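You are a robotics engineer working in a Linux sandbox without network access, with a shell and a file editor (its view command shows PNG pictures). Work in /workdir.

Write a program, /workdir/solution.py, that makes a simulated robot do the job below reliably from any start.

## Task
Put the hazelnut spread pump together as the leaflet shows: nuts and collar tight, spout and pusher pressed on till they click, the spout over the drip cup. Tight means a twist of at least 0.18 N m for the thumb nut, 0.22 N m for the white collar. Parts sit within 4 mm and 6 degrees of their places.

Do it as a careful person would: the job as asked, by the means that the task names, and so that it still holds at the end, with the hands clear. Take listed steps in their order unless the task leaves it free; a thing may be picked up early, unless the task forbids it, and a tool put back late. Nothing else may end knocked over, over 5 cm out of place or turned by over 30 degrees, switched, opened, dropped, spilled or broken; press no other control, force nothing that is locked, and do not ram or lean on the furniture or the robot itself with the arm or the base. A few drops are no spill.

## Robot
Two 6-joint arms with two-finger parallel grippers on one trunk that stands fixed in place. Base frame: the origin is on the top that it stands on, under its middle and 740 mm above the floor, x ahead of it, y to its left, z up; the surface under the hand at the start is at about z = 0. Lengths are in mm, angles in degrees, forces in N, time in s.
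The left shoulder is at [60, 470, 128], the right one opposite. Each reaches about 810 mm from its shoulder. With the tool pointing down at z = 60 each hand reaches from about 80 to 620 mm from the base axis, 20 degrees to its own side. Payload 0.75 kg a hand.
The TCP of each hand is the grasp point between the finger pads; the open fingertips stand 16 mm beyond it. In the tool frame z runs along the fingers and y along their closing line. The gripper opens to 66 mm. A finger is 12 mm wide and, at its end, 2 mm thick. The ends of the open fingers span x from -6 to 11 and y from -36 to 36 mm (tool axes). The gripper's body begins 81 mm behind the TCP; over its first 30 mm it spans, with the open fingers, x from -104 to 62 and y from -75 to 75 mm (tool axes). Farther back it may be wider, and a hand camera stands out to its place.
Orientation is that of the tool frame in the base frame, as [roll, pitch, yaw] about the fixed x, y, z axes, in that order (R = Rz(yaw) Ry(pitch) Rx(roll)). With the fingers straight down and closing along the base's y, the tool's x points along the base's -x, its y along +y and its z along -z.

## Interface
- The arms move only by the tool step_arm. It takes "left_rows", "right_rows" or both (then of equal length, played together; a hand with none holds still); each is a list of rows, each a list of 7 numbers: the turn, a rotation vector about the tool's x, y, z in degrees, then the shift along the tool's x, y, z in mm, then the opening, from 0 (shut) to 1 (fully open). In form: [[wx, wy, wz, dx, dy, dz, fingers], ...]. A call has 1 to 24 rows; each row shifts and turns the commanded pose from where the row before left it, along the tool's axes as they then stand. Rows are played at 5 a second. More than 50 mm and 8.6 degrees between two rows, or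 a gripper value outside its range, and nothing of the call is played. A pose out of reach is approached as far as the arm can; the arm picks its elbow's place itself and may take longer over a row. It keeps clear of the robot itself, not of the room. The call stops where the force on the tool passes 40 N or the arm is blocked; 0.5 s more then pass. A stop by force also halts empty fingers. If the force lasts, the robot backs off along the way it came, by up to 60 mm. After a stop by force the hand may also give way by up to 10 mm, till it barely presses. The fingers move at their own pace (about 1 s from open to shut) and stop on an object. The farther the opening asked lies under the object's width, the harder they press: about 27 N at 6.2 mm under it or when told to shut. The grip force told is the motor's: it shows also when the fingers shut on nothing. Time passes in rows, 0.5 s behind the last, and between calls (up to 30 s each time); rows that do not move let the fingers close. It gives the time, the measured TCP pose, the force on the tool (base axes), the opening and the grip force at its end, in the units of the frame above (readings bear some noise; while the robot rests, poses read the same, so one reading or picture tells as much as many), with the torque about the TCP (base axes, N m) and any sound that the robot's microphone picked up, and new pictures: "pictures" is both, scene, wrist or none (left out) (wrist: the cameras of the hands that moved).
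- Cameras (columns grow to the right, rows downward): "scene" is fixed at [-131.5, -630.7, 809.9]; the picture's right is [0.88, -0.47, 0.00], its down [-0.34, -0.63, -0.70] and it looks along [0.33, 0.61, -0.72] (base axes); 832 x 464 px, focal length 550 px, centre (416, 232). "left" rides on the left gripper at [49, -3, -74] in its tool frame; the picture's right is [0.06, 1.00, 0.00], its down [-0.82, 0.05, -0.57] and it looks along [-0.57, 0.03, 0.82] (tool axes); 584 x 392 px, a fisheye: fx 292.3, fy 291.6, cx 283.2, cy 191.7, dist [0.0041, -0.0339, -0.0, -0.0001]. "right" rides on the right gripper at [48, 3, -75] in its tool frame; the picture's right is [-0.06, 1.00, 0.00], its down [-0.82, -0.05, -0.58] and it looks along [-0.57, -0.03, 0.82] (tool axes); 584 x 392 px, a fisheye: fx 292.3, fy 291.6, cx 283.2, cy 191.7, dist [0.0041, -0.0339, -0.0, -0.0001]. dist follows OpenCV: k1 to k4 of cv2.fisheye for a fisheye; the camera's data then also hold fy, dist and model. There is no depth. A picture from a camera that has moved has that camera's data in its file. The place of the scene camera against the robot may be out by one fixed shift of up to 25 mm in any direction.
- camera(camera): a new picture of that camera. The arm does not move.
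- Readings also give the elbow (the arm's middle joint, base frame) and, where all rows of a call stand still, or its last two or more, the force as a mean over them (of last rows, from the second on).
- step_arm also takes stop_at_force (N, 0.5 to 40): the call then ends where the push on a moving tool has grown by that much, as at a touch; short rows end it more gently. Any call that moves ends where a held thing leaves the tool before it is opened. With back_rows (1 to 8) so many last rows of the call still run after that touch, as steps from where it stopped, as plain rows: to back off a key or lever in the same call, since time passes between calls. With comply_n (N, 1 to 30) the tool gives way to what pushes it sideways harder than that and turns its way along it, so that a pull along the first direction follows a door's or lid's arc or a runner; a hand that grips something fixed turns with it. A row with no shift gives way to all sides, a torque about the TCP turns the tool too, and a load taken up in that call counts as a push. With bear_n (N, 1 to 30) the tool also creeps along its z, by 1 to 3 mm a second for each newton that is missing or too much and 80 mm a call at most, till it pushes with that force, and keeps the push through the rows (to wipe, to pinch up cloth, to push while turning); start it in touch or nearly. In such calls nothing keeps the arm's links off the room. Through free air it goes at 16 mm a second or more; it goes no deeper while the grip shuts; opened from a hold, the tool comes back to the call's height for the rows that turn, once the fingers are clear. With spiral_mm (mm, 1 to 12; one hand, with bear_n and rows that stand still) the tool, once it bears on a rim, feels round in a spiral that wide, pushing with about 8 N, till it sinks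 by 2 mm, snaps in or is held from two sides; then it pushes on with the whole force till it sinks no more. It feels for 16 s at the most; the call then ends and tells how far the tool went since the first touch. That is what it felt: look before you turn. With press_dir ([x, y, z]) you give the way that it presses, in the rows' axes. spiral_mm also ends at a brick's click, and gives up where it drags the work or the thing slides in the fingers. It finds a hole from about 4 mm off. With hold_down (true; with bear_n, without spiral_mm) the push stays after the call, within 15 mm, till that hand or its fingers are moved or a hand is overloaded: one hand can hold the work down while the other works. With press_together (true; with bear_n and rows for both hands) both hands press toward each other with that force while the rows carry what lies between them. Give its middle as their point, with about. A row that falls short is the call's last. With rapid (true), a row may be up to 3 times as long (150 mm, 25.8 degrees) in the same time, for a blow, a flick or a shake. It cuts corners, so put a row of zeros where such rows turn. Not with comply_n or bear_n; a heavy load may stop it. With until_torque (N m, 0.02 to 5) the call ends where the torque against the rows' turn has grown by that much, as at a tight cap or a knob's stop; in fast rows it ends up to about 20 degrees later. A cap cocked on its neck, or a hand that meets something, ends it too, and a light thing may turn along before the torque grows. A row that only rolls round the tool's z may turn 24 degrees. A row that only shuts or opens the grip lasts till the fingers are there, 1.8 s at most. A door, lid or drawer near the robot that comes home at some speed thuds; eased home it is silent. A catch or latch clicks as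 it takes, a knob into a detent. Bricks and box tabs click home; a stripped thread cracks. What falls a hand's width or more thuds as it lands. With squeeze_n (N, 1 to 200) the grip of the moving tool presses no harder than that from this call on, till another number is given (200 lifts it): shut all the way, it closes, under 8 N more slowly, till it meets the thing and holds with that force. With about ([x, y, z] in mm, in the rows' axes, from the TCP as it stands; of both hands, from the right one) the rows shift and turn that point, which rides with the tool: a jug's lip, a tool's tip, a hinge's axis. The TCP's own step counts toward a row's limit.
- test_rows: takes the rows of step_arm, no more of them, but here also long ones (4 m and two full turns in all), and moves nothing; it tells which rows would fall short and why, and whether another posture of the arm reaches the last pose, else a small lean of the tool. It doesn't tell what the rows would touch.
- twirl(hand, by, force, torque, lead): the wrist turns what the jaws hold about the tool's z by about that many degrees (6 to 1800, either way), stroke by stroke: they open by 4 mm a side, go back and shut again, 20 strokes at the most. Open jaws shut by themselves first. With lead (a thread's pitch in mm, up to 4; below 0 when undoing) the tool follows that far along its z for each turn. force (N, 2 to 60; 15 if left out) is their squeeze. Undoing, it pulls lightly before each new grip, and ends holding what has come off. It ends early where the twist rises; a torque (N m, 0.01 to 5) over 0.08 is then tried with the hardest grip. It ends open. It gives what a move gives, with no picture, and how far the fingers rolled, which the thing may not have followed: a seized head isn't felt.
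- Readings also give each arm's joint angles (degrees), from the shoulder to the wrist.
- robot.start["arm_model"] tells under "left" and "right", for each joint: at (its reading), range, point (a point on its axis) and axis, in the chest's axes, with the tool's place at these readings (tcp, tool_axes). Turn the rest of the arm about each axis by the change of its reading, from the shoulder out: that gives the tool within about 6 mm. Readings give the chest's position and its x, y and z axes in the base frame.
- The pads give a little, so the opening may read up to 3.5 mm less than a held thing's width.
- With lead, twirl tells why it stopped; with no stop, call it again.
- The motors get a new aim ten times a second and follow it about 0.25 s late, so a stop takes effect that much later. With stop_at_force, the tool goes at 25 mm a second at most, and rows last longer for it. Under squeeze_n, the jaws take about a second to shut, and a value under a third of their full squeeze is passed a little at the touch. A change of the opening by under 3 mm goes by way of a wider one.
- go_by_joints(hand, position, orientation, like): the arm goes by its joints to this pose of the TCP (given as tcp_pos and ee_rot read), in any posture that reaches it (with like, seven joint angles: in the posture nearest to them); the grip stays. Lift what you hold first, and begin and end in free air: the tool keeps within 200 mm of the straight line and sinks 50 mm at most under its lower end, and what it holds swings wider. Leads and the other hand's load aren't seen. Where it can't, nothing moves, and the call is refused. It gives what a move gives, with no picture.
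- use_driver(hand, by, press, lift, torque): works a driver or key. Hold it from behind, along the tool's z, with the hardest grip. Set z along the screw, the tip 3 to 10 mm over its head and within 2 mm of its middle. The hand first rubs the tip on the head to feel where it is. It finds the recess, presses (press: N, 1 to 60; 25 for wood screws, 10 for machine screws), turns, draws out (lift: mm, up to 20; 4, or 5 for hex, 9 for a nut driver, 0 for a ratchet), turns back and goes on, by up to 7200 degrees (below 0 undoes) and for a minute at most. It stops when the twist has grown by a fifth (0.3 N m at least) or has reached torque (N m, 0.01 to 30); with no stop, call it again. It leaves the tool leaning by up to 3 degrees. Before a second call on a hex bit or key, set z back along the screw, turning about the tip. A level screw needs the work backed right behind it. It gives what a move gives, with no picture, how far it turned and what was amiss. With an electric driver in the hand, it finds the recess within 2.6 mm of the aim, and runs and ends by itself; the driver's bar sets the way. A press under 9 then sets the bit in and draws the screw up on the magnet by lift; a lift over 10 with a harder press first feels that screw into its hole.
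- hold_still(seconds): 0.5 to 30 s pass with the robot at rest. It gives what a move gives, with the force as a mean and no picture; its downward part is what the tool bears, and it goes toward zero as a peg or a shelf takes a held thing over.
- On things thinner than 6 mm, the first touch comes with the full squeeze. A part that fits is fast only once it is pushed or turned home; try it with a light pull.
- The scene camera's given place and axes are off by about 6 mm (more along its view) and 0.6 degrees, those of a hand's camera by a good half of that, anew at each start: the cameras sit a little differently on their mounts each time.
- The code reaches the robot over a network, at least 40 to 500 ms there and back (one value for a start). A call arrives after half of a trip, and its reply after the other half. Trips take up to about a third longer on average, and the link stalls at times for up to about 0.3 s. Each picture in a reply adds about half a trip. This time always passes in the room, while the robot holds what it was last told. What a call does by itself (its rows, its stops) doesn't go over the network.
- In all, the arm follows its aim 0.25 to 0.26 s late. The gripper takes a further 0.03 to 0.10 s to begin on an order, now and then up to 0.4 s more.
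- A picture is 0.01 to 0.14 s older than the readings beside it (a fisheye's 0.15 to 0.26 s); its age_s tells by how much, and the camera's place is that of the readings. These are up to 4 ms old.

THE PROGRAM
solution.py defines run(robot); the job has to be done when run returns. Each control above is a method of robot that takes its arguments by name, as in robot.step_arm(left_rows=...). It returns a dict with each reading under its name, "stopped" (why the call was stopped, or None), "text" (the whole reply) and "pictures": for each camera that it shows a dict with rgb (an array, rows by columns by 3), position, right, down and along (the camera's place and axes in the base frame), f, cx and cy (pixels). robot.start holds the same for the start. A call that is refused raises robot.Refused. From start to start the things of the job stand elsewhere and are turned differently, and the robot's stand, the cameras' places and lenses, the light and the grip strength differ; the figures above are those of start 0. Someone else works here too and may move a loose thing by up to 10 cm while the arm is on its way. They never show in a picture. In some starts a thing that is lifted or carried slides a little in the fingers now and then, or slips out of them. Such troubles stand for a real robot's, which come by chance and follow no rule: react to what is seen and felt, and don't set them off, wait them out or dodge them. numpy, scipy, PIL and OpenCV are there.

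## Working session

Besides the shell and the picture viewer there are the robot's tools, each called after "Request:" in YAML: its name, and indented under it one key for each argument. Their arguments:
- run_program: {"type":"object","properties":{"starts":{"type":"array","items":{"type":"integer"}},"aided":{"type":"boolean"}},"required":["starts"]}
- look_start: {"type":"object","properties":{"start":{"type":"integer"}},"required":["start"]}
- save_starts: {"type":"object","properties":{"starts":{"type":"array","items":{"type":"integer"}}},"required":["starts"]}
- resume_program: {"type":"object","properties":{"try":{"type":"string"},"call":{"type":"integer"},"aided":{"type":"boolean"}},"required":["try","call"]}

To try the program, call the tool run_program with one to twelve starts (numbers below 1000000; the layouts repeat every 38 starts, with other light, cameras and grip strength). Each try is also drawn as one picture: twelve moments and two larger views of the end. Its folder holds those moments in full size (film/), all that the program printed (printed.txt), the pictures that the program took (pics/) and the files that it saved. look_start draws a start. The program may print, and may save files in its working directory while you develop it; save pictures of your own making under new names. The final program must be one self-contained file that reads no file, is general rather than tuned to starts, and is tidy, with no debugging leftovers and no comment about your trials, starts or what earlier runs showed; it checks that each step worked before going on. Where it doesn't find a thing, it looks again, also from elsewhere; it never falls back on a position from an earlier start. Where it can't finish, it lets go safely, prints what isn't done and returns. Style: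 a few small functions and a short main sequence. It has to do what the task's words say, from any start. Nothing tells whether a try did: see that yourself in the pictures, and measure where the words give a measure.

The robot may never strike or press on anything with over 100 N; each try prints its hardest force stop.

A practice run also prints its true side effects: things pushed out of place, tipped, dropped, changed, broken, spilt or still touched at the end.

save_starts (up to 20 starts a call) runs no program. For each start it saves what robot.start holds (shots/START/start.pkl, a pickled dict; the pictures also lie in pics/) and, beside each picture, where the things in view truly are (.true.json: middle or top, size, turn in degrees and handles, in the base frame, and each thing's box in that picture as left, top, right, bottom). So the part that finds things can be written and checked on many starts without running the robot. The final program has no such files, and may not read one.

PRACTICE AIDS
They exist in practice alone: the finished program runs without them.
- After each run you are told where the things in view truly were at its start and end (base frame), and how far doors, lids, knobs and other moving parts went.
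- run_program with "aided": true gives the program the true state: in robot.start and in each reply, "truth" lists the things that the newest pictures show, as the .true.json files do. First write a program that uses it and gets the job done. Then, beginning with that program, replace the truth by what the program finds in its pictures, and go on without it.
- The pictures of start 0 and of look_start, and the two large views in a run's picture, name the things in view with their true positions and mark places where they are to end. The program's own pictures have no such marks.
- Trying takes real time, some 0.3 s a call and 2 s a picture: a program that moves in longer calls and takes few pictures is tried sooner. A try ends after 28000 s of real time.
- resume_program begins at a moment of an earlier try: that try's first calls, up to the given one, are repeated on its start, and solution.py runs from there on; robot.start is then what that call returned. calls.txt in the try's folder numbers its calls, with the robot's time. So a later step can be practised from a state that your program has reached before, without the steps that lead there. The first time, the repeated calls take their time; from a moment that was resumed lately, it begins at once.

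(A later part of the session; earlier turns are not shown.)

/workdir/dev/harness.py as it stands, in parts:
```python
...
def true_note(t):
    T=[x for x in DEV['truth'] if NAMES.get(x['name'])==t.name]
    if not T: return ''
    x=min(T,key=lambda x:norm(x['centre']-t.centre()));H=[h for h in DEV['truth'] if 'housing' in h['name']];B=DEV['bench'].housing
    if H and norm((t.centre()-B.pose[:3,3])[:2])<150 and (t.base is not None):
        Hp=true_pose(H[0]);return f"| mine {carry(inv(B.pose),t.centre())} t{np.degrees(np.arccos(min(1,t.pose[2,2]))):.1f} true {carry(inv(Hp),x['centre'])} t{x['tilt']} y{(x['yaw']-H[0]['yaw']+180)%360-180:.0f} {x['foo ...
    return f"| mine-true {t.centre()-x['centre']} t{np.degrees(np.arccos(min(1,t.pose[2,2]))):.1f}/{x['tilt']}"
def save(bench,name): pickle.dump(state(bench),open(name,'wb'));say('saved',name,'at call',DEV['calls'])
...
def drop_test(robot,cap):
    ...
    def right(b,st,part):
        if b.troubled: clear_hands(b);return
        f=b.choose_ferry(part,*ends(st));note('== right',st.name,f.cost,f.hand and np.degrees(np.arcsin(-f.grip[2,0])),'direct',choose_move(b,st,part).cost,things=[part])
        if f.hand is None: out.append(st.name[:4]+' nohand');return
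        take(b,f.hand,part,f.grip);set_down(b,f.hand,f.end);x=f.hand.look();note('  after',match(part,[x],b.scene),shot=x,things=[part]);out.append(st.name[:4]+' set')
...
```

Request:
run_program:
  starts: [0,1,2,3,5,7,8,11,14,16,17,20]
  aided: true

```text
start 0: the program ran to its end; ended at 677 s after 419 calls; force stops 0; side effects: none; picture: runs/034_start0/film.png
truly, at the start (base frame, mm): pump housing middle [352.0, 30.0, 64.0], turned -84.0 degrees; yellow liner middle [389.0, 216.0, 47.0], turned 101.0 degrees; pump cover middle [110.0, 141.0, 12.0], turned 17.0 degrees; white barrel middle [154.0, 4.0, 61.0], turned -124.0 degrees; valve ball middle [326.0, -314.0, 35.0], turned -96.0 degrees; return spring middle [254.0, -417.0, 35.0], turned 163.0 degrees; blue piston middle [153.0, -173.0, 46.0], turned 83.0 degrees; red portion ring middle [-21.0, -202.0, 8.0], turned -115.0 degrees; drip cup middle [341.0, 355.0, 9.0], turned 121.0 degrees; thumb nut middle [211.0, 311.0, 8.0], turned -92.0 degrees; thumb nut middle [125.0, 263.0, 8.0], turned -43.0 degrees; white collar middle [159.0, -344.0, 14.0], turned 118.0 degrees; steel spout middle [531.0, -95.0, 18.0], turned 166.0 degrees; brown pusher middle [165.0, -243.0, 11.0], turned -156.0 degrees; draining block middle [336.0, -221.0, 14.0], turned -96.0 degrees; pump leaflet middle [589.0, 315.0, 133.0], turned -90.0 degrees
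truly, at the end (base frame, mm): pump housing middle [352.0, 30.0, 64.0], turned -84.0 degrees; yellow liner middle [397.0, 194.0, 47.0], turned 94.0 degrees; pump cover middle [108.0, 142.0, 12.0], turned 18.0 degrees; white barrel middle [248.0, 156.0, 61.0], turned 166.0 degrees; return spring middle [293.0, -405.0, 11.0], turned 93.0 degrees; blue piston middle [151.0, -74.0, 46.0], turned 4.0 degrees; red portion ring middle [-24.0, -203.0, 8.0], turned -115.0 degrees; drip cup middle [320.0, 353.0, 9.0], turned 94.0 degrees; thumb nut middle [226.0, 306.0, 8.0], turned -94.0 degrees; thumb nut middle [125.0, 264.0, 8.0], turned -32.0 degrees; white collar middle [179.0, -335.0, 14.0], turned 119.0 degrees; steel spout middle [530.0, -100.0, 18.0], turned 179.0 degrees; brown pusher middle [168.0, -243.0, 11.0], turned -161.0 degrees; draining block middle [336.0, -221.0, 14.0], turned -96.0 degrees
Trouble: the spout does not sit in the fingers
Trouble: stopped in row 7 (left hand): the held thing left the tool; the commanded pose is now the measured one
barr set | spri nohand | pist set | sim 677

start 1: the program ran to its end; ended at 604 s after 379 calls; force stops 0; side effects: none; picture: runs/034_start1/film.png
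truly, at the start (base frame, mm): pump housing middle [354.0, 126.0, 64.0], turned 77.0 degrees; yellow liner middle [256.0, 331.0, 47.0], turned -93.0 degrees; pump cover middle [21.0, 195.0, 12.0], turned -161.0 degrees; white barrel middle [451.0, -199.0, 61.0], turned 163.0 degrees; valve ball middle [345.0, -273.0, 35.0], turned -90.0 degrees; return spring middle [180.0, 63.0, 35.0], turned -126.0 degrees; blue piston middle [492.0, -303.0, 46.0], turned 116.0 degrees; red portion ring middle [367.0, -392.0, 8.0], turned 145.0 degrees; drip cup middle [376.0, 455.0, 9.0], turned 160.0 degrees; thumb nut middle [432.0, 323.0, 8.0], turned -121.0 degrees; thumb nut middle [209.0, 443.0, 8.0], turned 176.0 degrees; white collar middle [199.0, -363.0, 14.0], turned 30.0 degrees; steel spout middle [198.0, -152.0, 18.0], turned -118.0 degrees; brown pusher middle [238.0, -234.0, 11.0], turned -14.0 degrees; draining block middle [345.0, -180.0, 14.0], turned -90.0 degrees; pump leaflet middle [589.0, 365.0, 133.0], turned -90.0 degrees
truly, at the end (base frame, mm): pump housing middle [354.0, 126.0, 64.0], turned 77.0 degrees; yellow liner middle [253.0, 285.0, 47.0], turned -91.0 degrees; pump cover middle [22.0, 198.0, 12.0], turned -160.0 degrees; white barrel middle [512.0, -156.0, 19.0], turned 127.0 degrees; valve ball middle [467.0, -233.0, 8.0], turned 147.0 degrees; return spring middle [181.0, 67.0, 35.0], turned -131.0 degrees; blue piston middle [561.0, -296.0, 10.0], turned 96.0 degrees; red portion ring middle [221.0, -2.0, 8.0], turned -140.0 degrees; drip cup middle [376.0, 459.0, 9.0], turned 162.0 degrees; thumb nut middle [429.0, 325.0, 8.0], turned -115.0 degrees; thumb nut middle [210.0, 446.0, 8.0], turned 175.0 degrees; white collar middle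 [200.0, -364.0, 14.0], turned 36.0 degrees; steel spout middle [193.0, -156.0, 18.0], turned -117.0 degrees; brown pusher middle [238.0, -234.0, 11.0], turned -14.0 degrees; draining block middle [345.0, -180.0, 14.0], turned -90.0 degrees; pump leaflet middle [589.0, 365.0, 133.0], turned -90.0 degrees
Trouble: the pusher is not where it was
barr nohand | pist nohand | port set | sim 604

start 2: the program ran to its end; ended at 647 s after 349 calls; force stops 0; side effects: none; picture: runs/034_start2/film.png
truly, at the start (base frame, mm): pump housing middle [324.0, 15.0, 64.0], turned -89.0 degrees; yellow liner middle [444.0, 211.0, 47.0], turned -85.0 degrees; pump cover middle [99.0, 187.0, 12.0], turned -159.0 degrees; white barrel middle [494.0, -301.0, 61.0], turned -43.0 degrees; valve ball middle [496.0, -195.0, 35.0], turned -108.0 degrees; return spring middle [187.0, 21.0, 35.0], turned -159.0 degrees; blue piston middle [419.0, -170.0, 46.0], turned 146.0 degrees; red portion ring middle [299.0, -410.0, 8.0], turned 76.0 degrees; drip cup middle [410.0, 448.0, 9.0], turned 134.0 degrees; thumb nut middle [351.0, 168.0, 8.0], turned -176.0 degrees; thumb nut middle [170.0, 343.0, 8.0], turned 153.0 degrees; white collar middle [366.0, -389.0, 14.0], turned -174.0 degrees; steel spout middle [170.0, -233.0, 18.0], turned -160.0 degrees; brown pusher middle [257.0, -252.0, 11.0], turned 177.0 degrees; draining block middle [525.0, -107.0, 14.0], turned -108.0 degrees; pump leaflet middle [636.0, 352.0, 133.0], turned -89.0 degrees
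truly, at the end (base frame, mm): pump housing middle [324.0, 15.0, 64.0], turned -89.0 degrees; yellow liner middle [407.0, 226.0, 47.0], turned -80.0 degrees; pump cover middle [101.0, 189.0, 12.0], turned -159.0 degrees; white barrel middle [552.0, -261.0, 19.0], turned -55.0 degrees; valve ball middle [516.0, -134.0, 18.0], turned 67.0 degrees; return spring middle [186.0, 23.0, 35.0], turned -163.0 degrees; blue piston middle [425.0, -98.0, 10.0], turned -24.0 degrees; red portion ring middle [353.0, -495.0, 11.0], turned 154.0 degrees; drip cup middle [404.0, 446.0, 9.0], turned 135.0 degrees; thumb nut middle [347.0, 169.0, 8.0], turned -175.0 degrees; thumb nut middle [176.0, 339.0, 8.0], turned 149.0 degrees; white collar middle [426.0, -481.0, 14.0], turned -94.0 degrees; steel spout middle [137.0, -239.0, 10.0], turned -71.0 degrees; brown pusher middle [258.0, -253.0, 11.0], turned 177.0 degrees
barr nohand | pist nohand | port nohand | spou nohand | sim 647

start 3: the program ran to its end; ended at 578 s after 344 calls; force stops 0; side effects: none; picture: runs/034_start3/film.png
truly, at the start (base frame, mm): pump housing middle [164.0, -59.0, 64.0], turned 179.0 degrees; yellow liner middle [352.0, 112.0, 47.0], turned -148.0 degrees; pump cover middle [104.0, 160.0, 12.0], turned -127.0 degrees; white barrel middle [324.0, -50.0, 61.0], turned -50.0 degrees; valve ball middle [345.0, -423.0, 35.0], turned -90.0 degrees; return spring middle [485.0, -359.0, 35.0], turned -136.0 degrees; blue piston middle [390.0, 4.0, 46.0], turned 91.0 degrees; red portion ring middle [189.0, -512.0, 8.0], turned -62.0 degrees; drip cup middle [191.0, 340.0, 9.0], turned 135.0 degrees; thumb nut middle [235.0, 241.0, 8.0], turned 81.0 degrees; thumb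 nut middle [300.0, 249.0, 8.0], turned -73.0 degrees; white collar middle [257.0, -237.0, 14.0], turned 129.0 degrees; steel spout middle [132.0, -254.0, 18.0], turned -91.0 degrees; brown pusher middle [176.0, -366.0, 11.0], turned 127.0 degrees; draining block middle [345.0, -330.0, 14.0], turned -90.0 degrees; pump leaflet middle [589.0, 215.0, 133.0], turned -90.0 degrees
truly, at the end (base frame, mm): pump housing middle [164.0, -59.0, 64.0], turned 179.0 degrees; yellow liner middle [358.0, 117.0, 47.0], turned -144.0 degrees; pump cover middle [104.0, 163.0, 12.0], turned -126.0 degrees; white barrel middle [323.0, -52.0, 61.0], turned -41.0 degrees; valve ball middle [345.0, -423.0, 35.0], turned -62.0 degrees; return spring middle [483.0, -359.0, 35.0], turned -132.0 degrees; blue piston middle [338.0, 38.0, 10.0], turned 50.0 degrees; red portion ring middle [196.0, -486.0, 11.0], turned -11.0 degrees; drip cup middle [194.0, 357.0, 9.0], turned 142.0 degrees; thumb nut middle [234.0, 242.0, 8.0], turned 85.0 degrees; thumb nut middle [299.0, 250.0, 8.0], turned -82.0 degrees; white collar middle [227.0, -213.0, 14.0], turned 131.0 degrees; steel spout middle [128.0, -283.0, 10.0], turned 0.0 degrees; brown pusher middle [176.0, -367.0, 11.0], turned 125.0 degrees; draining block middle [345.0, -330.0, 14.0], turned -90.0 degrees
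pist nohand | spou nohand | sim 578

start 5: the program ran to its end; ended at 716 s after 406 calls; force stops 0; side effects: none; picture: runs/034_start5/film.png
truly, at the start (base frame, mm): pump housing middle [207.0, 4.0, 64.0], turned -73.0 degrees; yellow liner middle [447.0, 271.0, 47.0], turned 171.0 degrees; pump cover middle [97.0, 232.0, 12.0], turned -171.0 degrees; white barrel middle [295.0, -205.0, 61.0], turned -18.0 degrees; valve ball middle [394.0, -297.0, 35.0], turned -93.0 degrees; return spring middle [170.0, -288.0, 35.0], turned -127.0 degrees; blue piston middle [429.0, -442.0, 46.0], turned 9.0 degrees; red portion ring middle [326.0, -273.0, 8.0], turned 11.0 degrees; drip cup middle [403.0, 432.0, 9.0], turned 87.0 degrees; thumb nut middle [252.0, 278.0, 8.0], turned -44.0 degrees; thumb nut middle [455.0, 127.0, 8.0], turned 68.0 degrees; white collar middle [515.0, -3.0, 14.0], turned -148.0 degrees; steel spout middle [547.0, -279.0, 18.0], turned 34.0 degrees; brown pusher middle [274.0, -424.0, 11.0], turned 125.0 degrees; draining block middle [399.0, -204.0, 14.0], turned -93.0 degrees; pump leaflet middle [639.0, 315.0, 133.0], turned -90.0 degrees
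truly, at the end (base frame, mm): pump housing middle [207.0, 4.0, 64.0], turned -73.0 degrees; yellow liner middle [427.0, 238.0, 47.0], turned 168.0 degrees; pump cover middle [96.0, 235.0, 12.0], turned -170.0 degrees; white barrel middle [293.0, -104.0, 19.0], turned 123.0 degrees; valve ball middle [704.0, 15.0, 8.0], turned -1.0 degrees; return spring middle [474.0, -326.0, 35.0], turned -68.0 degrees; blue piston middle [352.0, 26.0, 46.0], turned 110.0 degrees; red portion ring middle [339.0, -289.0, 11.0], turned 45.0 degrees; drip cup middle [396.0, 434.0, 9.0], turned 87.0 degrees; thumb nut middle [250.0, 281.0, 8.0], turned -50.0 degrees; thumb nut middle [452.0, 128.0, 8.0], turned 69.0 degrees; white collar middle [555.0, -42.0, 14.0], turned -153.0 degrees; steel spout middle [531.0, -297.0, 10.0], turned -58.0 degrees; brown pusher middle [271.0, -424.0, 11.0], turned 130.0 degrees; draining block middle [399.0, -204.0, 14.0], turned -93.0 degrees
barr nohand | spri set | pist set | port nohand | spou nohand | sim 716

start 7: the program ran to its end; ended at 750 s after 457 calls; force stops 0; side effects: none; picture: runs/034_start7/film.png
truly, at the start (base frame, mm): pump housing middle [316.0, -28.0, 64.0], turned -1.0 degrees; yellow liner middle [503.0, 382.0, 47.0], turned -101.0 degrees; pump cover middle [356.0, 217.0, 12.0], turned 95.0 degrees; white barrel middle [332.0, -189.0, 61.0], turned -129.0 degrees; valve ball middle [521.0, -363.0, 35.0], turned -81.0 degrees; return spring middle [412.0, -421.0, 35.0], turned -113.0 degrees; blue piston middle [241.0, -252.0, 46.0], turned -61.0 degrees; red portion ring middle [136.0, -271.0, 8.0], turned -128.0 degrees; drip cup middle [387.0, 381.0, 9.0], turned -38.0 degrees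; thumb nut middle [531.0, 225.0, 8.0], turned 39.0 degrees; thumb nut middle [104.0, 266.0, 8.0], turned -106.0 degrees; white collar middle [526.0, -23.0, 14.0], turned 122.0 degrees; steel spout middle [239.0, -458.0, 18.0], turned -48.0 degrees; brown pusher middle [181.0, -162.0, 11.0], turned 78.0 degrees; draining block middle [507.0, -271.0, 14.0], turned -81.0 degrees
truly, at the end (base frame, mm): pump housing middle [316.0, -28.0, 64.0], turned -1.0 degrees; yellow liner middle [502.0, 408.0, 47.0], turned -99.0 degrees; pump cover middle [354.0, 221.0, 12.0], turned 95.0 degrees; white barrel middle [428.0, -162.0, 18.0], turned 127.0 degrees; return spring middle [411.0, -423.0, 35.0], turned -111.0 degrees; blue piston middle [332.0, -222.0, 10.0], turned -73.0 degrees; red portion ring middle [172.0, -73.0, 8.0], turned 175.0 degrees; drip cup middle [380.0, 374.0, 9.0], turned -33.0 degrees; thumb nut middle [555.0, 270.0, 8.0], turned -96.0 degrees; thumb nut middle [109.0, 266.0, 8.0], turned -130.0 degrees; white collar middle [525.0, -18.0, 14.0], turned 120.0 degrees; steel spout middle [177.0, 152.0, 18.0], turned 62.0 degrees; brown pusher middle [183.0, -163.0, 11.0], turned 71.0 degrees
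Trouble: the hand meets something
Trouble: the piston cannot be put down
port set | spou set | sim 750

start 8: the program ran to its end; ended at 599 s after 352 calls; force stops 0; side effects: none; picture: runs/034_start8/film.png
truly, at the start (base frame, mm): pump housing middle [353.0, -25.0, 64.0], turned -90.0 degrees; yellow liner middle [581.0, -12.0, 47.0], turned -87.0 degrees; pump cover middle [312.0, 265.0, 12.0], turned -113.0 degrees; white barrel middle [187.0, -77.0, 61.0], turned -98.0 degrees; valve ball middle [340.0, -351.0, 35.0], turned -115.0 degrees; return spring middle [561.0, -235.0, 35.0], turned 93.0 degrees; blue piston middle [554.0, -329.0, 46.0], turned 169.0 degrees; red portion ring middle [266.0, 114.0, 8.0], turned 40.0 degrees; drip cup middle [474.0, 278.0, 9.0], turned -147.0 degrees; thumb nut middle [376.0, 408.0, 8.0], turned 174.0 degrees; thumb nut middle [454.0, 104.0, 8.0], turned 14.0 degrees; white collar middle [181.0, -342.0, 14.0], turned -96.0 degrees; steel spout middle [578.0, -137.0, 18.0], turned 65.0 degrees; brown pusher middle [332.0, -441.0, 11.0], turned -10.0 degrees; draining block middle [379.0, -267.0, 14.0], turned -115.0 degrees; pump leaflet middle [689.0, 265.0, 133.0], turned -90.0 degrees
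truly, at the end (base frame, mm): pump housing middle [353.0, -25.0, 64.0], turned -90.0 degrees; yellow liner middle [565.0, -52.0, 47.0], turned -76.0 degrees; pump cover middle [309.0, 265.0, 12.0], turned -113.0 degrees; white barrel middle [258.0, -33.0, 27.0], turned -58.0 degrees; valve ball middle [341.0, -352.0, 36.0], turned -122.0 degrees; return spring middle [558.0, -237.0, 35.0], turned 99.0 degrees; blue piston middle [552.0, -331.0, 46.0], turned 167.0 degrees; red portion ring middle [275.0, 108.0, 8.0], turned 40.0 degrees; drip cup middle [473.0, 276.0, 9.0], turned -149.0 degrees; thumb nut middle [411.0, 440.0, 8.0], turned 82.0 degrees; thumb nut middle [452.0, 106.0, 8.0], turned 8.0 degrees; white collar middle [207.0, -333.0, 14.0], turned -102.0 degrees; steel spout middle [576.0, -140.0, 18.0], turned 62.0 degrees; brown pusher middle [320.0, -400.0, 11.0], turned -11.0 degrees; draining block middle [383.0, -270.0, 14.0], turned -113.0 degrees
barr nohand | spri nohand | sim 599

start 11: the program ran to its end; ended at 765 s after 379 calls; force stops 0; side effects: sp ball on the floor; picture: runs/034_start11/film.png
truly, at the start (base frame, mm): pump housing middle [325.0, -11.0, 64.0], turned -175.0 degrees; yellow liner middle [501.0, 56.0, 47.0], turned -9.0 degrees; pump cover middle [253.0, 272.0, 12.0], turned -171.0 degrees; white barrel middle [558.0, -275.0, 61.0], turned 23.0 degrees; valve ball middle [445.0, -373.0, 35.0], turned -90.0 degrees; return spring middle [514.0, -134.0, 35.0], turned -153.0 degrees; blue piston middle [284.0, -449.0, 46.0], turned 104.0 degrees; red portion ring middle [470.0, -81.0, 8.0], turned 178.0 degrees; drip cup middle [469.0, 184.0, 9.0], turned -175.0 degrees; thumb nut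 middle [298.0, 439.0, 8.0], turned -105.0 degrees; thumb nut middle [409.0, 279.0, 8.0], turned 71.0 degrees; white collar middle [324.0, -363.0, 14.0], turned 17.0 degrees; steel spout middle [165.0, -150.0, 18.0], turned 20.0 degrees; brown pusher middle [324.0, -276.0, 11.0], turned -62.0 degrees; draining block middle [445.0, -280.0, 14.0], turned -90.0 degrees
truly, at the end (base frame, mm): pump housing middle [325.0, -11.0, 64.0], turned -175.0 degrees; yellow liner middle [498.0, 99.0, 47.0], turned -9.0 degrees; pump cover middle [251.0, 268.0, 12.0], turned -171.0 degrees; white barrel middle [526.0, -222.0, 19.0], turned 24.0 degrees; return spring middle [517.0, -103.0, 35.0], turned -79.0 degrees; blue piston middle [127.0, -198.0, 46.0], turned 42.0 degrees; red portion ring middle [468.0, -82.0, 8.0], turned 179.0 degrees; drip cup middle [468.0, 188.0, 9.0], turned -176.0 degrees; thumb nut middle [295.0, 439.0, 8.0], turned -102.0 degrees; thumb nut middle [405.0, 280.0, 8.0], turned 76.0 degrees; white collar middle [339.0, -345.0, 14.0], turned 9.0 degrees; steel spout middle [167.0, -157.0, 18.0], turned 19.0 degrees; brown pusher middle [378.0, -305.0, 11.0], turned -59.0 degrees; draining block middle [446.0, -280.0, 14.0], turned -89.0 degrees
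Trouble: the pusher is not where it was
Trouble: the hand meets something
pist set | sim 765

start 14: the program ran to its end; ended at 631 s after 343 calls; force stops 0; side effects: none; picture: runs/034_start14/film.png
truly, at the start (base frame, mm): pump housing middle [314.0, 10.0, 64.0], turned -85.0 degrees; yellow liner middle [499.0, 103.0, 47.0], turned -171.0 degrees; pump cover middle [312.0, 186.0, 12.0], turned 4.0 degrees; white barrel middle [118.0, -109.0, 61.0], turned -79.0 degrees; valve ball middle [442.0, -368.0, 35.0], turned -90.0 degrees; return spring middle [505.0, -192.0, 35.0], turned -177.0 degrees; blue piston middle [532.0, -19.0, 46.0], turned 84.0 degrees; red portion ring middle [273.0, -279.0, 8.0], turned -5.0 degrees; drip cup middle [502.0, 317.0, 9.0], turned 17.0 degrees; thumb nut middle [195.0, 416.0, 8.0], turned -74.0 degrees; thumb nut middle [160.0, 117.0, 8.0], turned 78.0 degrees; white collar middle [348.0, -326.0, 14.0], turned -26.0 degrees; steel spout middle [345.0, -185.0, 18.0], turned -26.0 degrees; brown pusher middle [564.0, -215.0, 11.0], turned 56.0 degrees; draining block middle [443.0, -275.0, 14.0], turned -90.0 degrees; pump leaflet middle [689.0, 265.0, 133.0], turned -90.0 degrees
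truly, at the end (base frame, mm): pump housing middle [314.0, 10.0, 64.0], turned -85.0 degrees; yellow liner middle [483.0, 142.0, 47.0], turned -175.0 degrees; pump cover middle [311.0, 188.0, 12.0], turned 4.0 degrees; white barrel middle [119.0, -106.0, 61.0], turned -78.0 degrees; valve ball middle [642.0, -290.0, 8.0], turned -92.0 degrees; return spring middle [503.0, -193.0, 35.0], turned 175.0 degrees; blue piston middle [466.0, 13.0, 10.0], turned 58.0 degrees; red portion ring middle [332.0, -281.0, 8.0], turned -178.0 degrees; drip cup middle [498.0, 316.0, 9.0], turned 9.0 degrees; thumb nut middle [194.0, 417.0, 8.0], turned -70.0 degrees; thumb nut middle [160.0, 117.0, 8.0], turned 75.0 degrees; white collar middle [348.0, -332.0, 14.0], turned -24.0 degrees; steel spout middle [343.0, -186.0, 18.0], turned -17.0 degrees; brown pusher middle [563.0, -218.0, 11.0], turned 57.0 degrees; draining block middle [443.0, -275.0, 14.0], turned -90.0 degrees
pist nohand | sim 631

start 16: the program ran to its end; ended at 591 s after 372 calls; force stops 0; side effects: none; picture: runs/034_start16/film.png
truly, at the start (base frame, mm): pump housing middle [373.0, 64.0, 64.0], turned 89.0 degrees; yellow liner middle [345.0, 291.0, 47.0], turned 62.0 degrees; pump cover middle [57.0, 224.0, 12.0], turned -89.0 degrees; white barrel middle [291.0, -370.0, 61.0], turned -20.0 degrees; valve ball middle [349.0, -259.0, 35.0], turned -89.0 degrees; return spring middle [425.0, -136.0, 35.0], turned 152.0 degrees; blue piston middle [281.0, -300.0, 46.0], turned -102.0 degrees; red portion ring middle [260.0, -81.0, 8.0], turned 41.0 degrees; drip cup middle [425.0, 463.0, 9.0], turned 116.0 degrees; thumb nut middle [216.0, 430.0, 8.0], turned 159.0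 degrees; thumb nut middle [205.0, 539.0, 8.0], turned 113.0 degrees; white collar middle [77.0, -258.0, 14.0], turned 32.0 degrees; steel spout middle [192.0, 163.0, 18.0], turned -49.0 degrees; brown pusher middle [191.0, -192.0, 11.0], turned -162.0 degrees; draining block middle [347.0, -166.0, 14.0], turned -89.0 degrees; pump leaflet middle [589.0, 365.0, 133.0], turned -90.0 degrees
truly, at the end (base frame, mm): pump housing middle [373.0, 64.0, 64.0], turned 89.0 degrees; yellow liner middle [379.0, 323.0, 47.0], turned 62.0 degrees; pump cover middle [58.0, 227.0, 12.0], turned -89.0 degrees; white barrel middle [203.0, 3.0, 61.0], turned 64.0 degrees; return spring middle [422.0, -139.0, 35.0], turned 149.0 degrees; blue piston middle [299.0, -212.0, 10.0], turned 13.0 degrees; red portion ring middle [263.0, -64.0, 8.0], turned 36.0 degrees; drip cup middle [423.0, 466.0, 9.0], turned 115.0 degrees; thumb nut middle [215.0, 429.0, 8.0], turned 164.0 degrees; thumb nut middle [204.0, 541.0, 8.0], turned 112.0 degrees; white collar middle [82.0, -282.0, 14.0], turned 29.0 degrees; steel spout middle [185.0, 166.0, 18.0], turned -49.0 degrees; brown pusher middle [188.0, -191.0, 11.0], turned -159.0 degrees; draining block middle [347.0, -166.0, 14.0], turned -89.0 degrees
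barr set | pist nohand | sim 591

start 17: the program ran to its end; ended at 554 s after 344 calls; force stops 0; side effects: none; picture: runs/034_start17/film.png
truly, at the start (base frame, mm): pump housing middle [326.0, -70.0, 64.0], turned -90.0 degrees; yellow liner middle [411.0, 96.0, 47.0], turned -94.0 degrees; pump cover middle [162.0, 155.0, 12.0], turned -56.0 degrees; white barrel middle [308.0, -251.0, 61.0], turned -106.0 degrees; valve ball middle [502.0, -338.0, 35.0], turned -101.0 degrees; return spring middle [608.0, -454.0, 35.0], turned 82.0 degrees; blue piston middle [303.0, -418.0, 46.0], turned 6.0 degrees; red portion ring middle [635.0, -397.0, 8.0], turned 113.0 degrees; drip cup middle [327.0, 207.0, 9.0], turned 57.0 degrees; thumb nut middle [381.0, 338.0, 8.0], turned -21.0 degrees; thumb nut middle [482.0, 323.0, 8.0], turned 106.0 degrees; white collar middle [159.0, -343.0, 14.0], turned 39.0 degrees; steel spout middle [412.0, -248.0, 18.0], turned 15.0 degrees; brown pusher middle [399.0, -369.0, 11.0], turned -100.0 degrees; draining block middle [520.0, -246.0, 14.0], turned -101.0 degrees; pump leaflet middle [661.0, 225.0, 133.0], turned -92.0 degrees
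truly, at the end (base frame, mm): pump housing middle [326.0, -70.0, 64.0], turned -90.0 degrees; yellow liner middle [494.0, 73.0, 47.0], turned -92.0 degrees; pump cover middle [161.0, 152.0, 12.0], turned -56.0 degrees; white barrel middle [344.0, -191.0, 19.0], turned -80.0 degrees; return spring middle [606.0, -454.0, 35.0], turned 74.0 degrees; blue piston middle [379.0, -389.0, 24.0], turned 100.0 degrees; red portion ring middle [639.0, -406.0, 8.0], turned 110.0 degrees; drip cup middle [326.0, 211.0, 9.0], turned 58.0 degrees; thumb nut middle [380.0, 338.0, 8.0], turned -16.0 degrees; thumb nut middle [478.0, 326.0, 8.0], turned 106.0 degrees; white collar middle [159.0, -346.0, 14.0], turned 34.0 degrees; steel spout middle [391.0, -263.0, 10.0], turned -74.0 degrees; brown pusher middle [398.0, -370.0, 11.0], turned -88.0 degrees
Trouble: the liner is not where it was
barr nohand | pist nohand | spou nohand | sim 554

start 20: the program ran to its end; ended at 854 s after 433 calls; force stops 0; side effects: sp ball on the floor; picture: runs/034_start20/film.png
truly, at the start (base frame, mm): pump housing middle [262.0, 13.0, 64.0], turned -91.0 degrees; yellow liner middle [439.0, 221.0, 47.0], turned -170.0 degrees; pump cover middle [209.0, 255.0, 12.0], turned -43.0 degrees; white barrel middle [235.0, -131.0, 61.0], turned 151.0 degrees; valve ball middle [429.0, -302.0, 35.0], turned -89.0 degrees; return spring middle [487.0, 46.0, 35.0], turned 143.0 degrees; blue piston middle [392.0, -363.0, 46.0], turned -85.0 degrees; red portion ring middle [317.0, -229.0, 8.0], turned -35.0 degrees; drip cup middle [300.0, 433.0, 9.0], turned 36.0 degrees; thumb nut middle [194.0, 416.0, 8.0], turned 31.0 degrees; thumb nut middle [346.0, 203.0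, 8.0], turned 136.0 degrees; white collar middle [26.0, -293.0, 14.0], turned -60.0 degrees; steel spout middle [278.0, -299.0, 18.0], turned -66.0 degrees; brown pusher middle [84.0, -53.0, 11.0], turned 59.0 degrees; draining block middle [428.0, -209.0, 14.0], turned -89.0 degrees; pump leaflet middle [617.0, 388.0, 133.0], turned -91.0 degrees
truly, at the end (base frame, mm): pump housing middle [262.0, 13.0, 64.0], turned -91.0 degrees; yellow liner middle [422.0, 188.0, 47.0], turned -179.0 degrees; pump cover middle [208.0, 256.0, 12.0], turned -43.0 degrees; white barrel middle [131.0, 103.0, 61.0], turned -59.0 degrees; return spring middle [485.0, 48.0, 35.0], turned 142.0 degrees; blue piston middle [181.0, -75.0, 46.0], turned -157.0 degrees; red portion ring middle [233.0, -127.0, 8.0], turned -20.0 degrees; drip cup middle [359.0, 470.0, 9.0], turned 38.0 degrees; thumb nut middle [194.0, 416.0, 8.0], turned 33.0 degrees; thumb nut middle [345.0, 204.0, 8.0], turned 134.0 degrees; white collar middle [-9.0, -274.0, 14.0], turned -34.0 degrees; steel spout middle [279.0, -326.0, 10.0], turned 21.0 degrees; brown pusher middle [84.0, -56.0, 11.0], turned 57.0 degrees; draining block middle [428.0, -209.0, 14.0], turned -89.0 degrees
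Trouble: the drip cup is not where it was
barr set | pist set | port set | sim 854
```

```bash
cd /workdir/runs; for r in 034_start*; do echo "-- ${r#034_start}"; sed -n '/saved dropped/,$p' $r/log.txt | grep -E "found|== right|after|TROUBLE" | sed 's/array//g; s/  */ /g; s/\[ /[/g; s/^\[[0-9]* [0-9]*\] //; s/mine-true //' | awk '/^found/ && $0 ~ /t0.0\/0$/ && $0 !~ /ball/ {next} /^saved/ {next} {print}' | sed 's/^found \([a-z ]*\) \([0-9.]*\) \[[^]]*\] [-0-9.]* |/F \1 \2/; s/== right/R/; s/|.*//' | tr '\n' ';' | cut -c1-620; echo; done
```

```text
-- 0
F barrel 0.65 [-0.7 -1.6 -0.3] t87.4/87;F piston 0.4 [0.7 0.1 -0.1] t94.8/95;F spring 0.27 [-3.1 -1. 0.8] t90.0/90;F ball 0.04 [197.8 191. -28.2] t0.0/148;R barrel 7.93 60.0 direct 8.09 ;<43> after 0.16 ;R spring inf None direct 22.32 ;R piston 7.97 60.0 direct 8.02 ;<48> after 0.49 ;

-- 1
F barrel 0.55 [6. 1.8 -0.3] t87.4/87;F portion ring 0.59 [7.8 3.7 0.9] t90.0/90;F piston 0.54 [6.7 3.5 -0.1] t94.8/95;F ball 0.37 [9.2 4.3 -0.2] t0.0/32;R barrel inf None direct inf ;R piston inf None direct inf ;R portion ring 5.7 48.0 direct 4.58 ;<45> after 0.21 ;

-- 11
F barrel 0.58 [-1.2 -1.6 -0.3] t87.4/87;F collar 0.4 [-2.9 -3.6 -8. ] t0.0/19;F piston 0.55 [-1. -2.3 -0.1] t94.8/95;F ball 0 [-765. 155. -260.] t0.0/135;R barrel 20.11 90.0 direct 36.14 ;TROUBLE the hand meets something;R piston 15.54 90.0 direct 26.34 ;<43> after 0.0 ;

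-- 14
F portion ring 0.67 [5. -3.3 -0.1] t0.0/180;F piston 0.39 [5.1 -2.3 -0.1] t94.8/95;F ball 0.39 [7.4 -2.7 -0.2] t0.0/9;R piston inf None direct inf ;

-- 16
F barrel 0.62 [-8. -1.2 -0.3] t87.4/87;F piston 0.48 [-6.2 -1.6 -0.1] t94.8/95;F ball 0.36 [-3.5 -1.1 -0.2] t0.0/97;R barrel 4.34 40.0 direct 3.27 ;<44> after 0.25 ;R piston inf None direct inf ;

-- 17
F barrel 0.46 [-7.3 -1.6 -0.3] t87.4/87;F piston 0.39 [-10.6 -1.6 -14.1] t94.8/75;F spout 0.45 [-7.7 0.2 -0.5] t90.0/90;F ball 0.03 [103.8 -201.6 -28.2] t0.0/22;R barrel inf None direct inf ;R piston inf None direct inf ;R spout inf None direct inf ;

-- 2
F barrel 0.61 [3. 5.3 -0.3] t87.4/87;F collar 0.54 [6.5 4.4 0. ] t0.0/180;F portion ring 0.63 [7. 4. 0.9] t90.0/90;F piston 0.48 [3.4 4.1 -0.1] t94.8/95;F spout 0.4 [8.4 1.1 -0.6] t90.0/90;F ball 0.09 [-351.4 -371.3 -10.2] t0.0/97;R barrel inf None direct inf ;R piston inf None direct inf ;R portion ring inf None direct 15.83 ;R spout inf None direct inf ;

-- 20
F barrel 0.6 [-6.4 0.8 -0.3] t87.4/87;F portion ring 0.49 [-6.2 0. 0.9] t90.0/90;F piston 0.45 [-5.8 1.2 -0.1] t94.8/95;F spout 0.37 [-1.8 2.1 8.5] t0.0/90;found ball 0.2 [239.9 -340.3 -0.2] 1.0 ;R barrel 8.2 60.0 direct 10.54 ;<42> after 0.19 ;R piston 7.86 60.0 direct 9.57 ;<47> after 0.38 ;R portion ring 6.94 48.0 direct 5.41 ;<52> after 0.35 ;

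-- 3
F portion ring 0.36 [1.8 3.8 -3. ] t0.0/90;F piston 0.23 [-4.5 5.6 -0.1] t94.8/95;F spout 0.53 [1. 2.5 -0.6] t90.0/90;F ball 0.11 [-450.8 4.2 -27.2] t0.0/67;R piston inf None direct inf ;R spout inf None direct inf ;

-- 5
F barrel 0.52 [-0.6 -0.2 -0.3] t87.4/87;F portion ring 0.64 [0.6 -0.1 0.9] t90.0/90;F piston 0.57 [0.5 0.5 -0.1] t94.8/95;F spout 0.48 [-0.8 2. -0.5] t90.0/90;F spring 0.24 [2.3 3.2 0.8] t90.0/90;F ball 0.35 [4.3 4.4 -0.2] t0.0/132;R barrel inf None direct inf ;R spring 27.31 75.0 direct 18.15 ;<45> after 0.36 ;R piston 7.98 60.0 direct 10.27 ;<50> after 0.15 ;R portion ring inf None direct 33.0 ;R spout inf None direct inf ;

-- 7
F barrel 0.55 [1.6 1.1 0.7] t87.4/87;F portion ring 0.64 [2.5 0.8 0.9] t90.0/90;F thumb nut 0.45 [-0.1 2. -0. ] t0.0/180;F piston 0.53 [2.3 1.1 -0.1] t94.8/95;F spout 0.6 [4.5 2.4 -0.6] t90.0/90;F ball 0 [-515. 311. -1010.] t0.0/48;R barrel 16.54 75.0 direct 27.04 ;TROUBLE the hand meets something;R piston 9.54 75.0 direct 12.75 ;TROUBLE the piston cannot be put down;R portion ring 6.55 48.0 direct 5.13 ;<50> after 0.45 ;R spout 6.35 48.0 direct 5.37 ;<55> after 0.18 ;

-- 8
F barrel 0.19 [-1. 3.2 -8.3] t87.4/89;F pusher 0.38 [1.8 2.3 -0.5] t0.0/180;F thumb nut 0.58 [-2.6 0.5 0. ] t0.0/180;F spring 0.15 [30. 87.3 -23.2] t90.0/0;F ball 0.13 [194.4 242.6 -28.2] t0.0/39;R barrel inf None direct inf ;R spring inf None direct inf ;
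```

```bash
cd /workdir; ls; ls dev; wc -l src/*.py; cat solution.py; ls runs | tail -30
```

```text
dev
pics
runs
shots
solution.py
src
start0
__pycache__
before.py
boxfit.py
build.py
bundle0.py
cache
common.py
cover.py
cover2.py
crops.py
dim.json
dims.py
drift.py
ed.py
env.py
errfit.py
errfit2.py
fake.py
fing.py
fit1.py
harness.py
lab.py
layouts.py
lg.sh
mech.py
mont.py
notes.py
plot.py
probe.py
sheet.py
show1.py
src028
src029
src032
src_v1
src_v2
src_v3
t_angle.py
t_bundle.py
t_cal.py
t_coil.py
t_col.py
t_events.py
t_final.py
t_find.py
t_fit.py
t_house.py
t_k.py
t_k2.py
t_lag.py
t_lag2.py
t_leaf.py
t_load.py
t_log.py
t_lying.py
t_mem.py
t_o2.py
t_ortho.py
t_over.py
t_parts.py
t_plan.py
t_plan2.py
t_plan3.py
t_probe.py
t_probe2.py
t_prof.py
t_self.py
t_settle.py
t_show.py
t_smoke.py
t_spout.py
t_spring.py
t_survey.py
t_tau.py
t_truecam.py
t_tw.py
t_tw2.py
t_yaw.py
truth.py
unused.py
v2.py
v3.py
views.py
vis0.py
  147 src/a_geometry.py
  182 src/b_things.py
  206 src/c_camera.py
  197 src/d_finding.py
  192 src/e_hand.py
  166 src/f_planning.py
  161 src/g_looking.py
  198 src/h_handling.py
  140 src/i_job.py
 1589 total
exec(open('/workdir/dev/harness.py').read())
ATTEMPTS=2
def run(robot): drop_test(robot,1000)
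031_start86
031_start95
032_start114
032_start116
032_start118
032_start119
032_start121
032_start122
032_start125
032_start126
032_start127
032_start133
032_start148
032_start151
033_start114
033_start127
033_start133
033_start95
034_start0
034_start1
034_start11
034_start14
034_start16
034_start17
034_start2
034_start20
034_start3
034_start5
034_start7
034_start8
```

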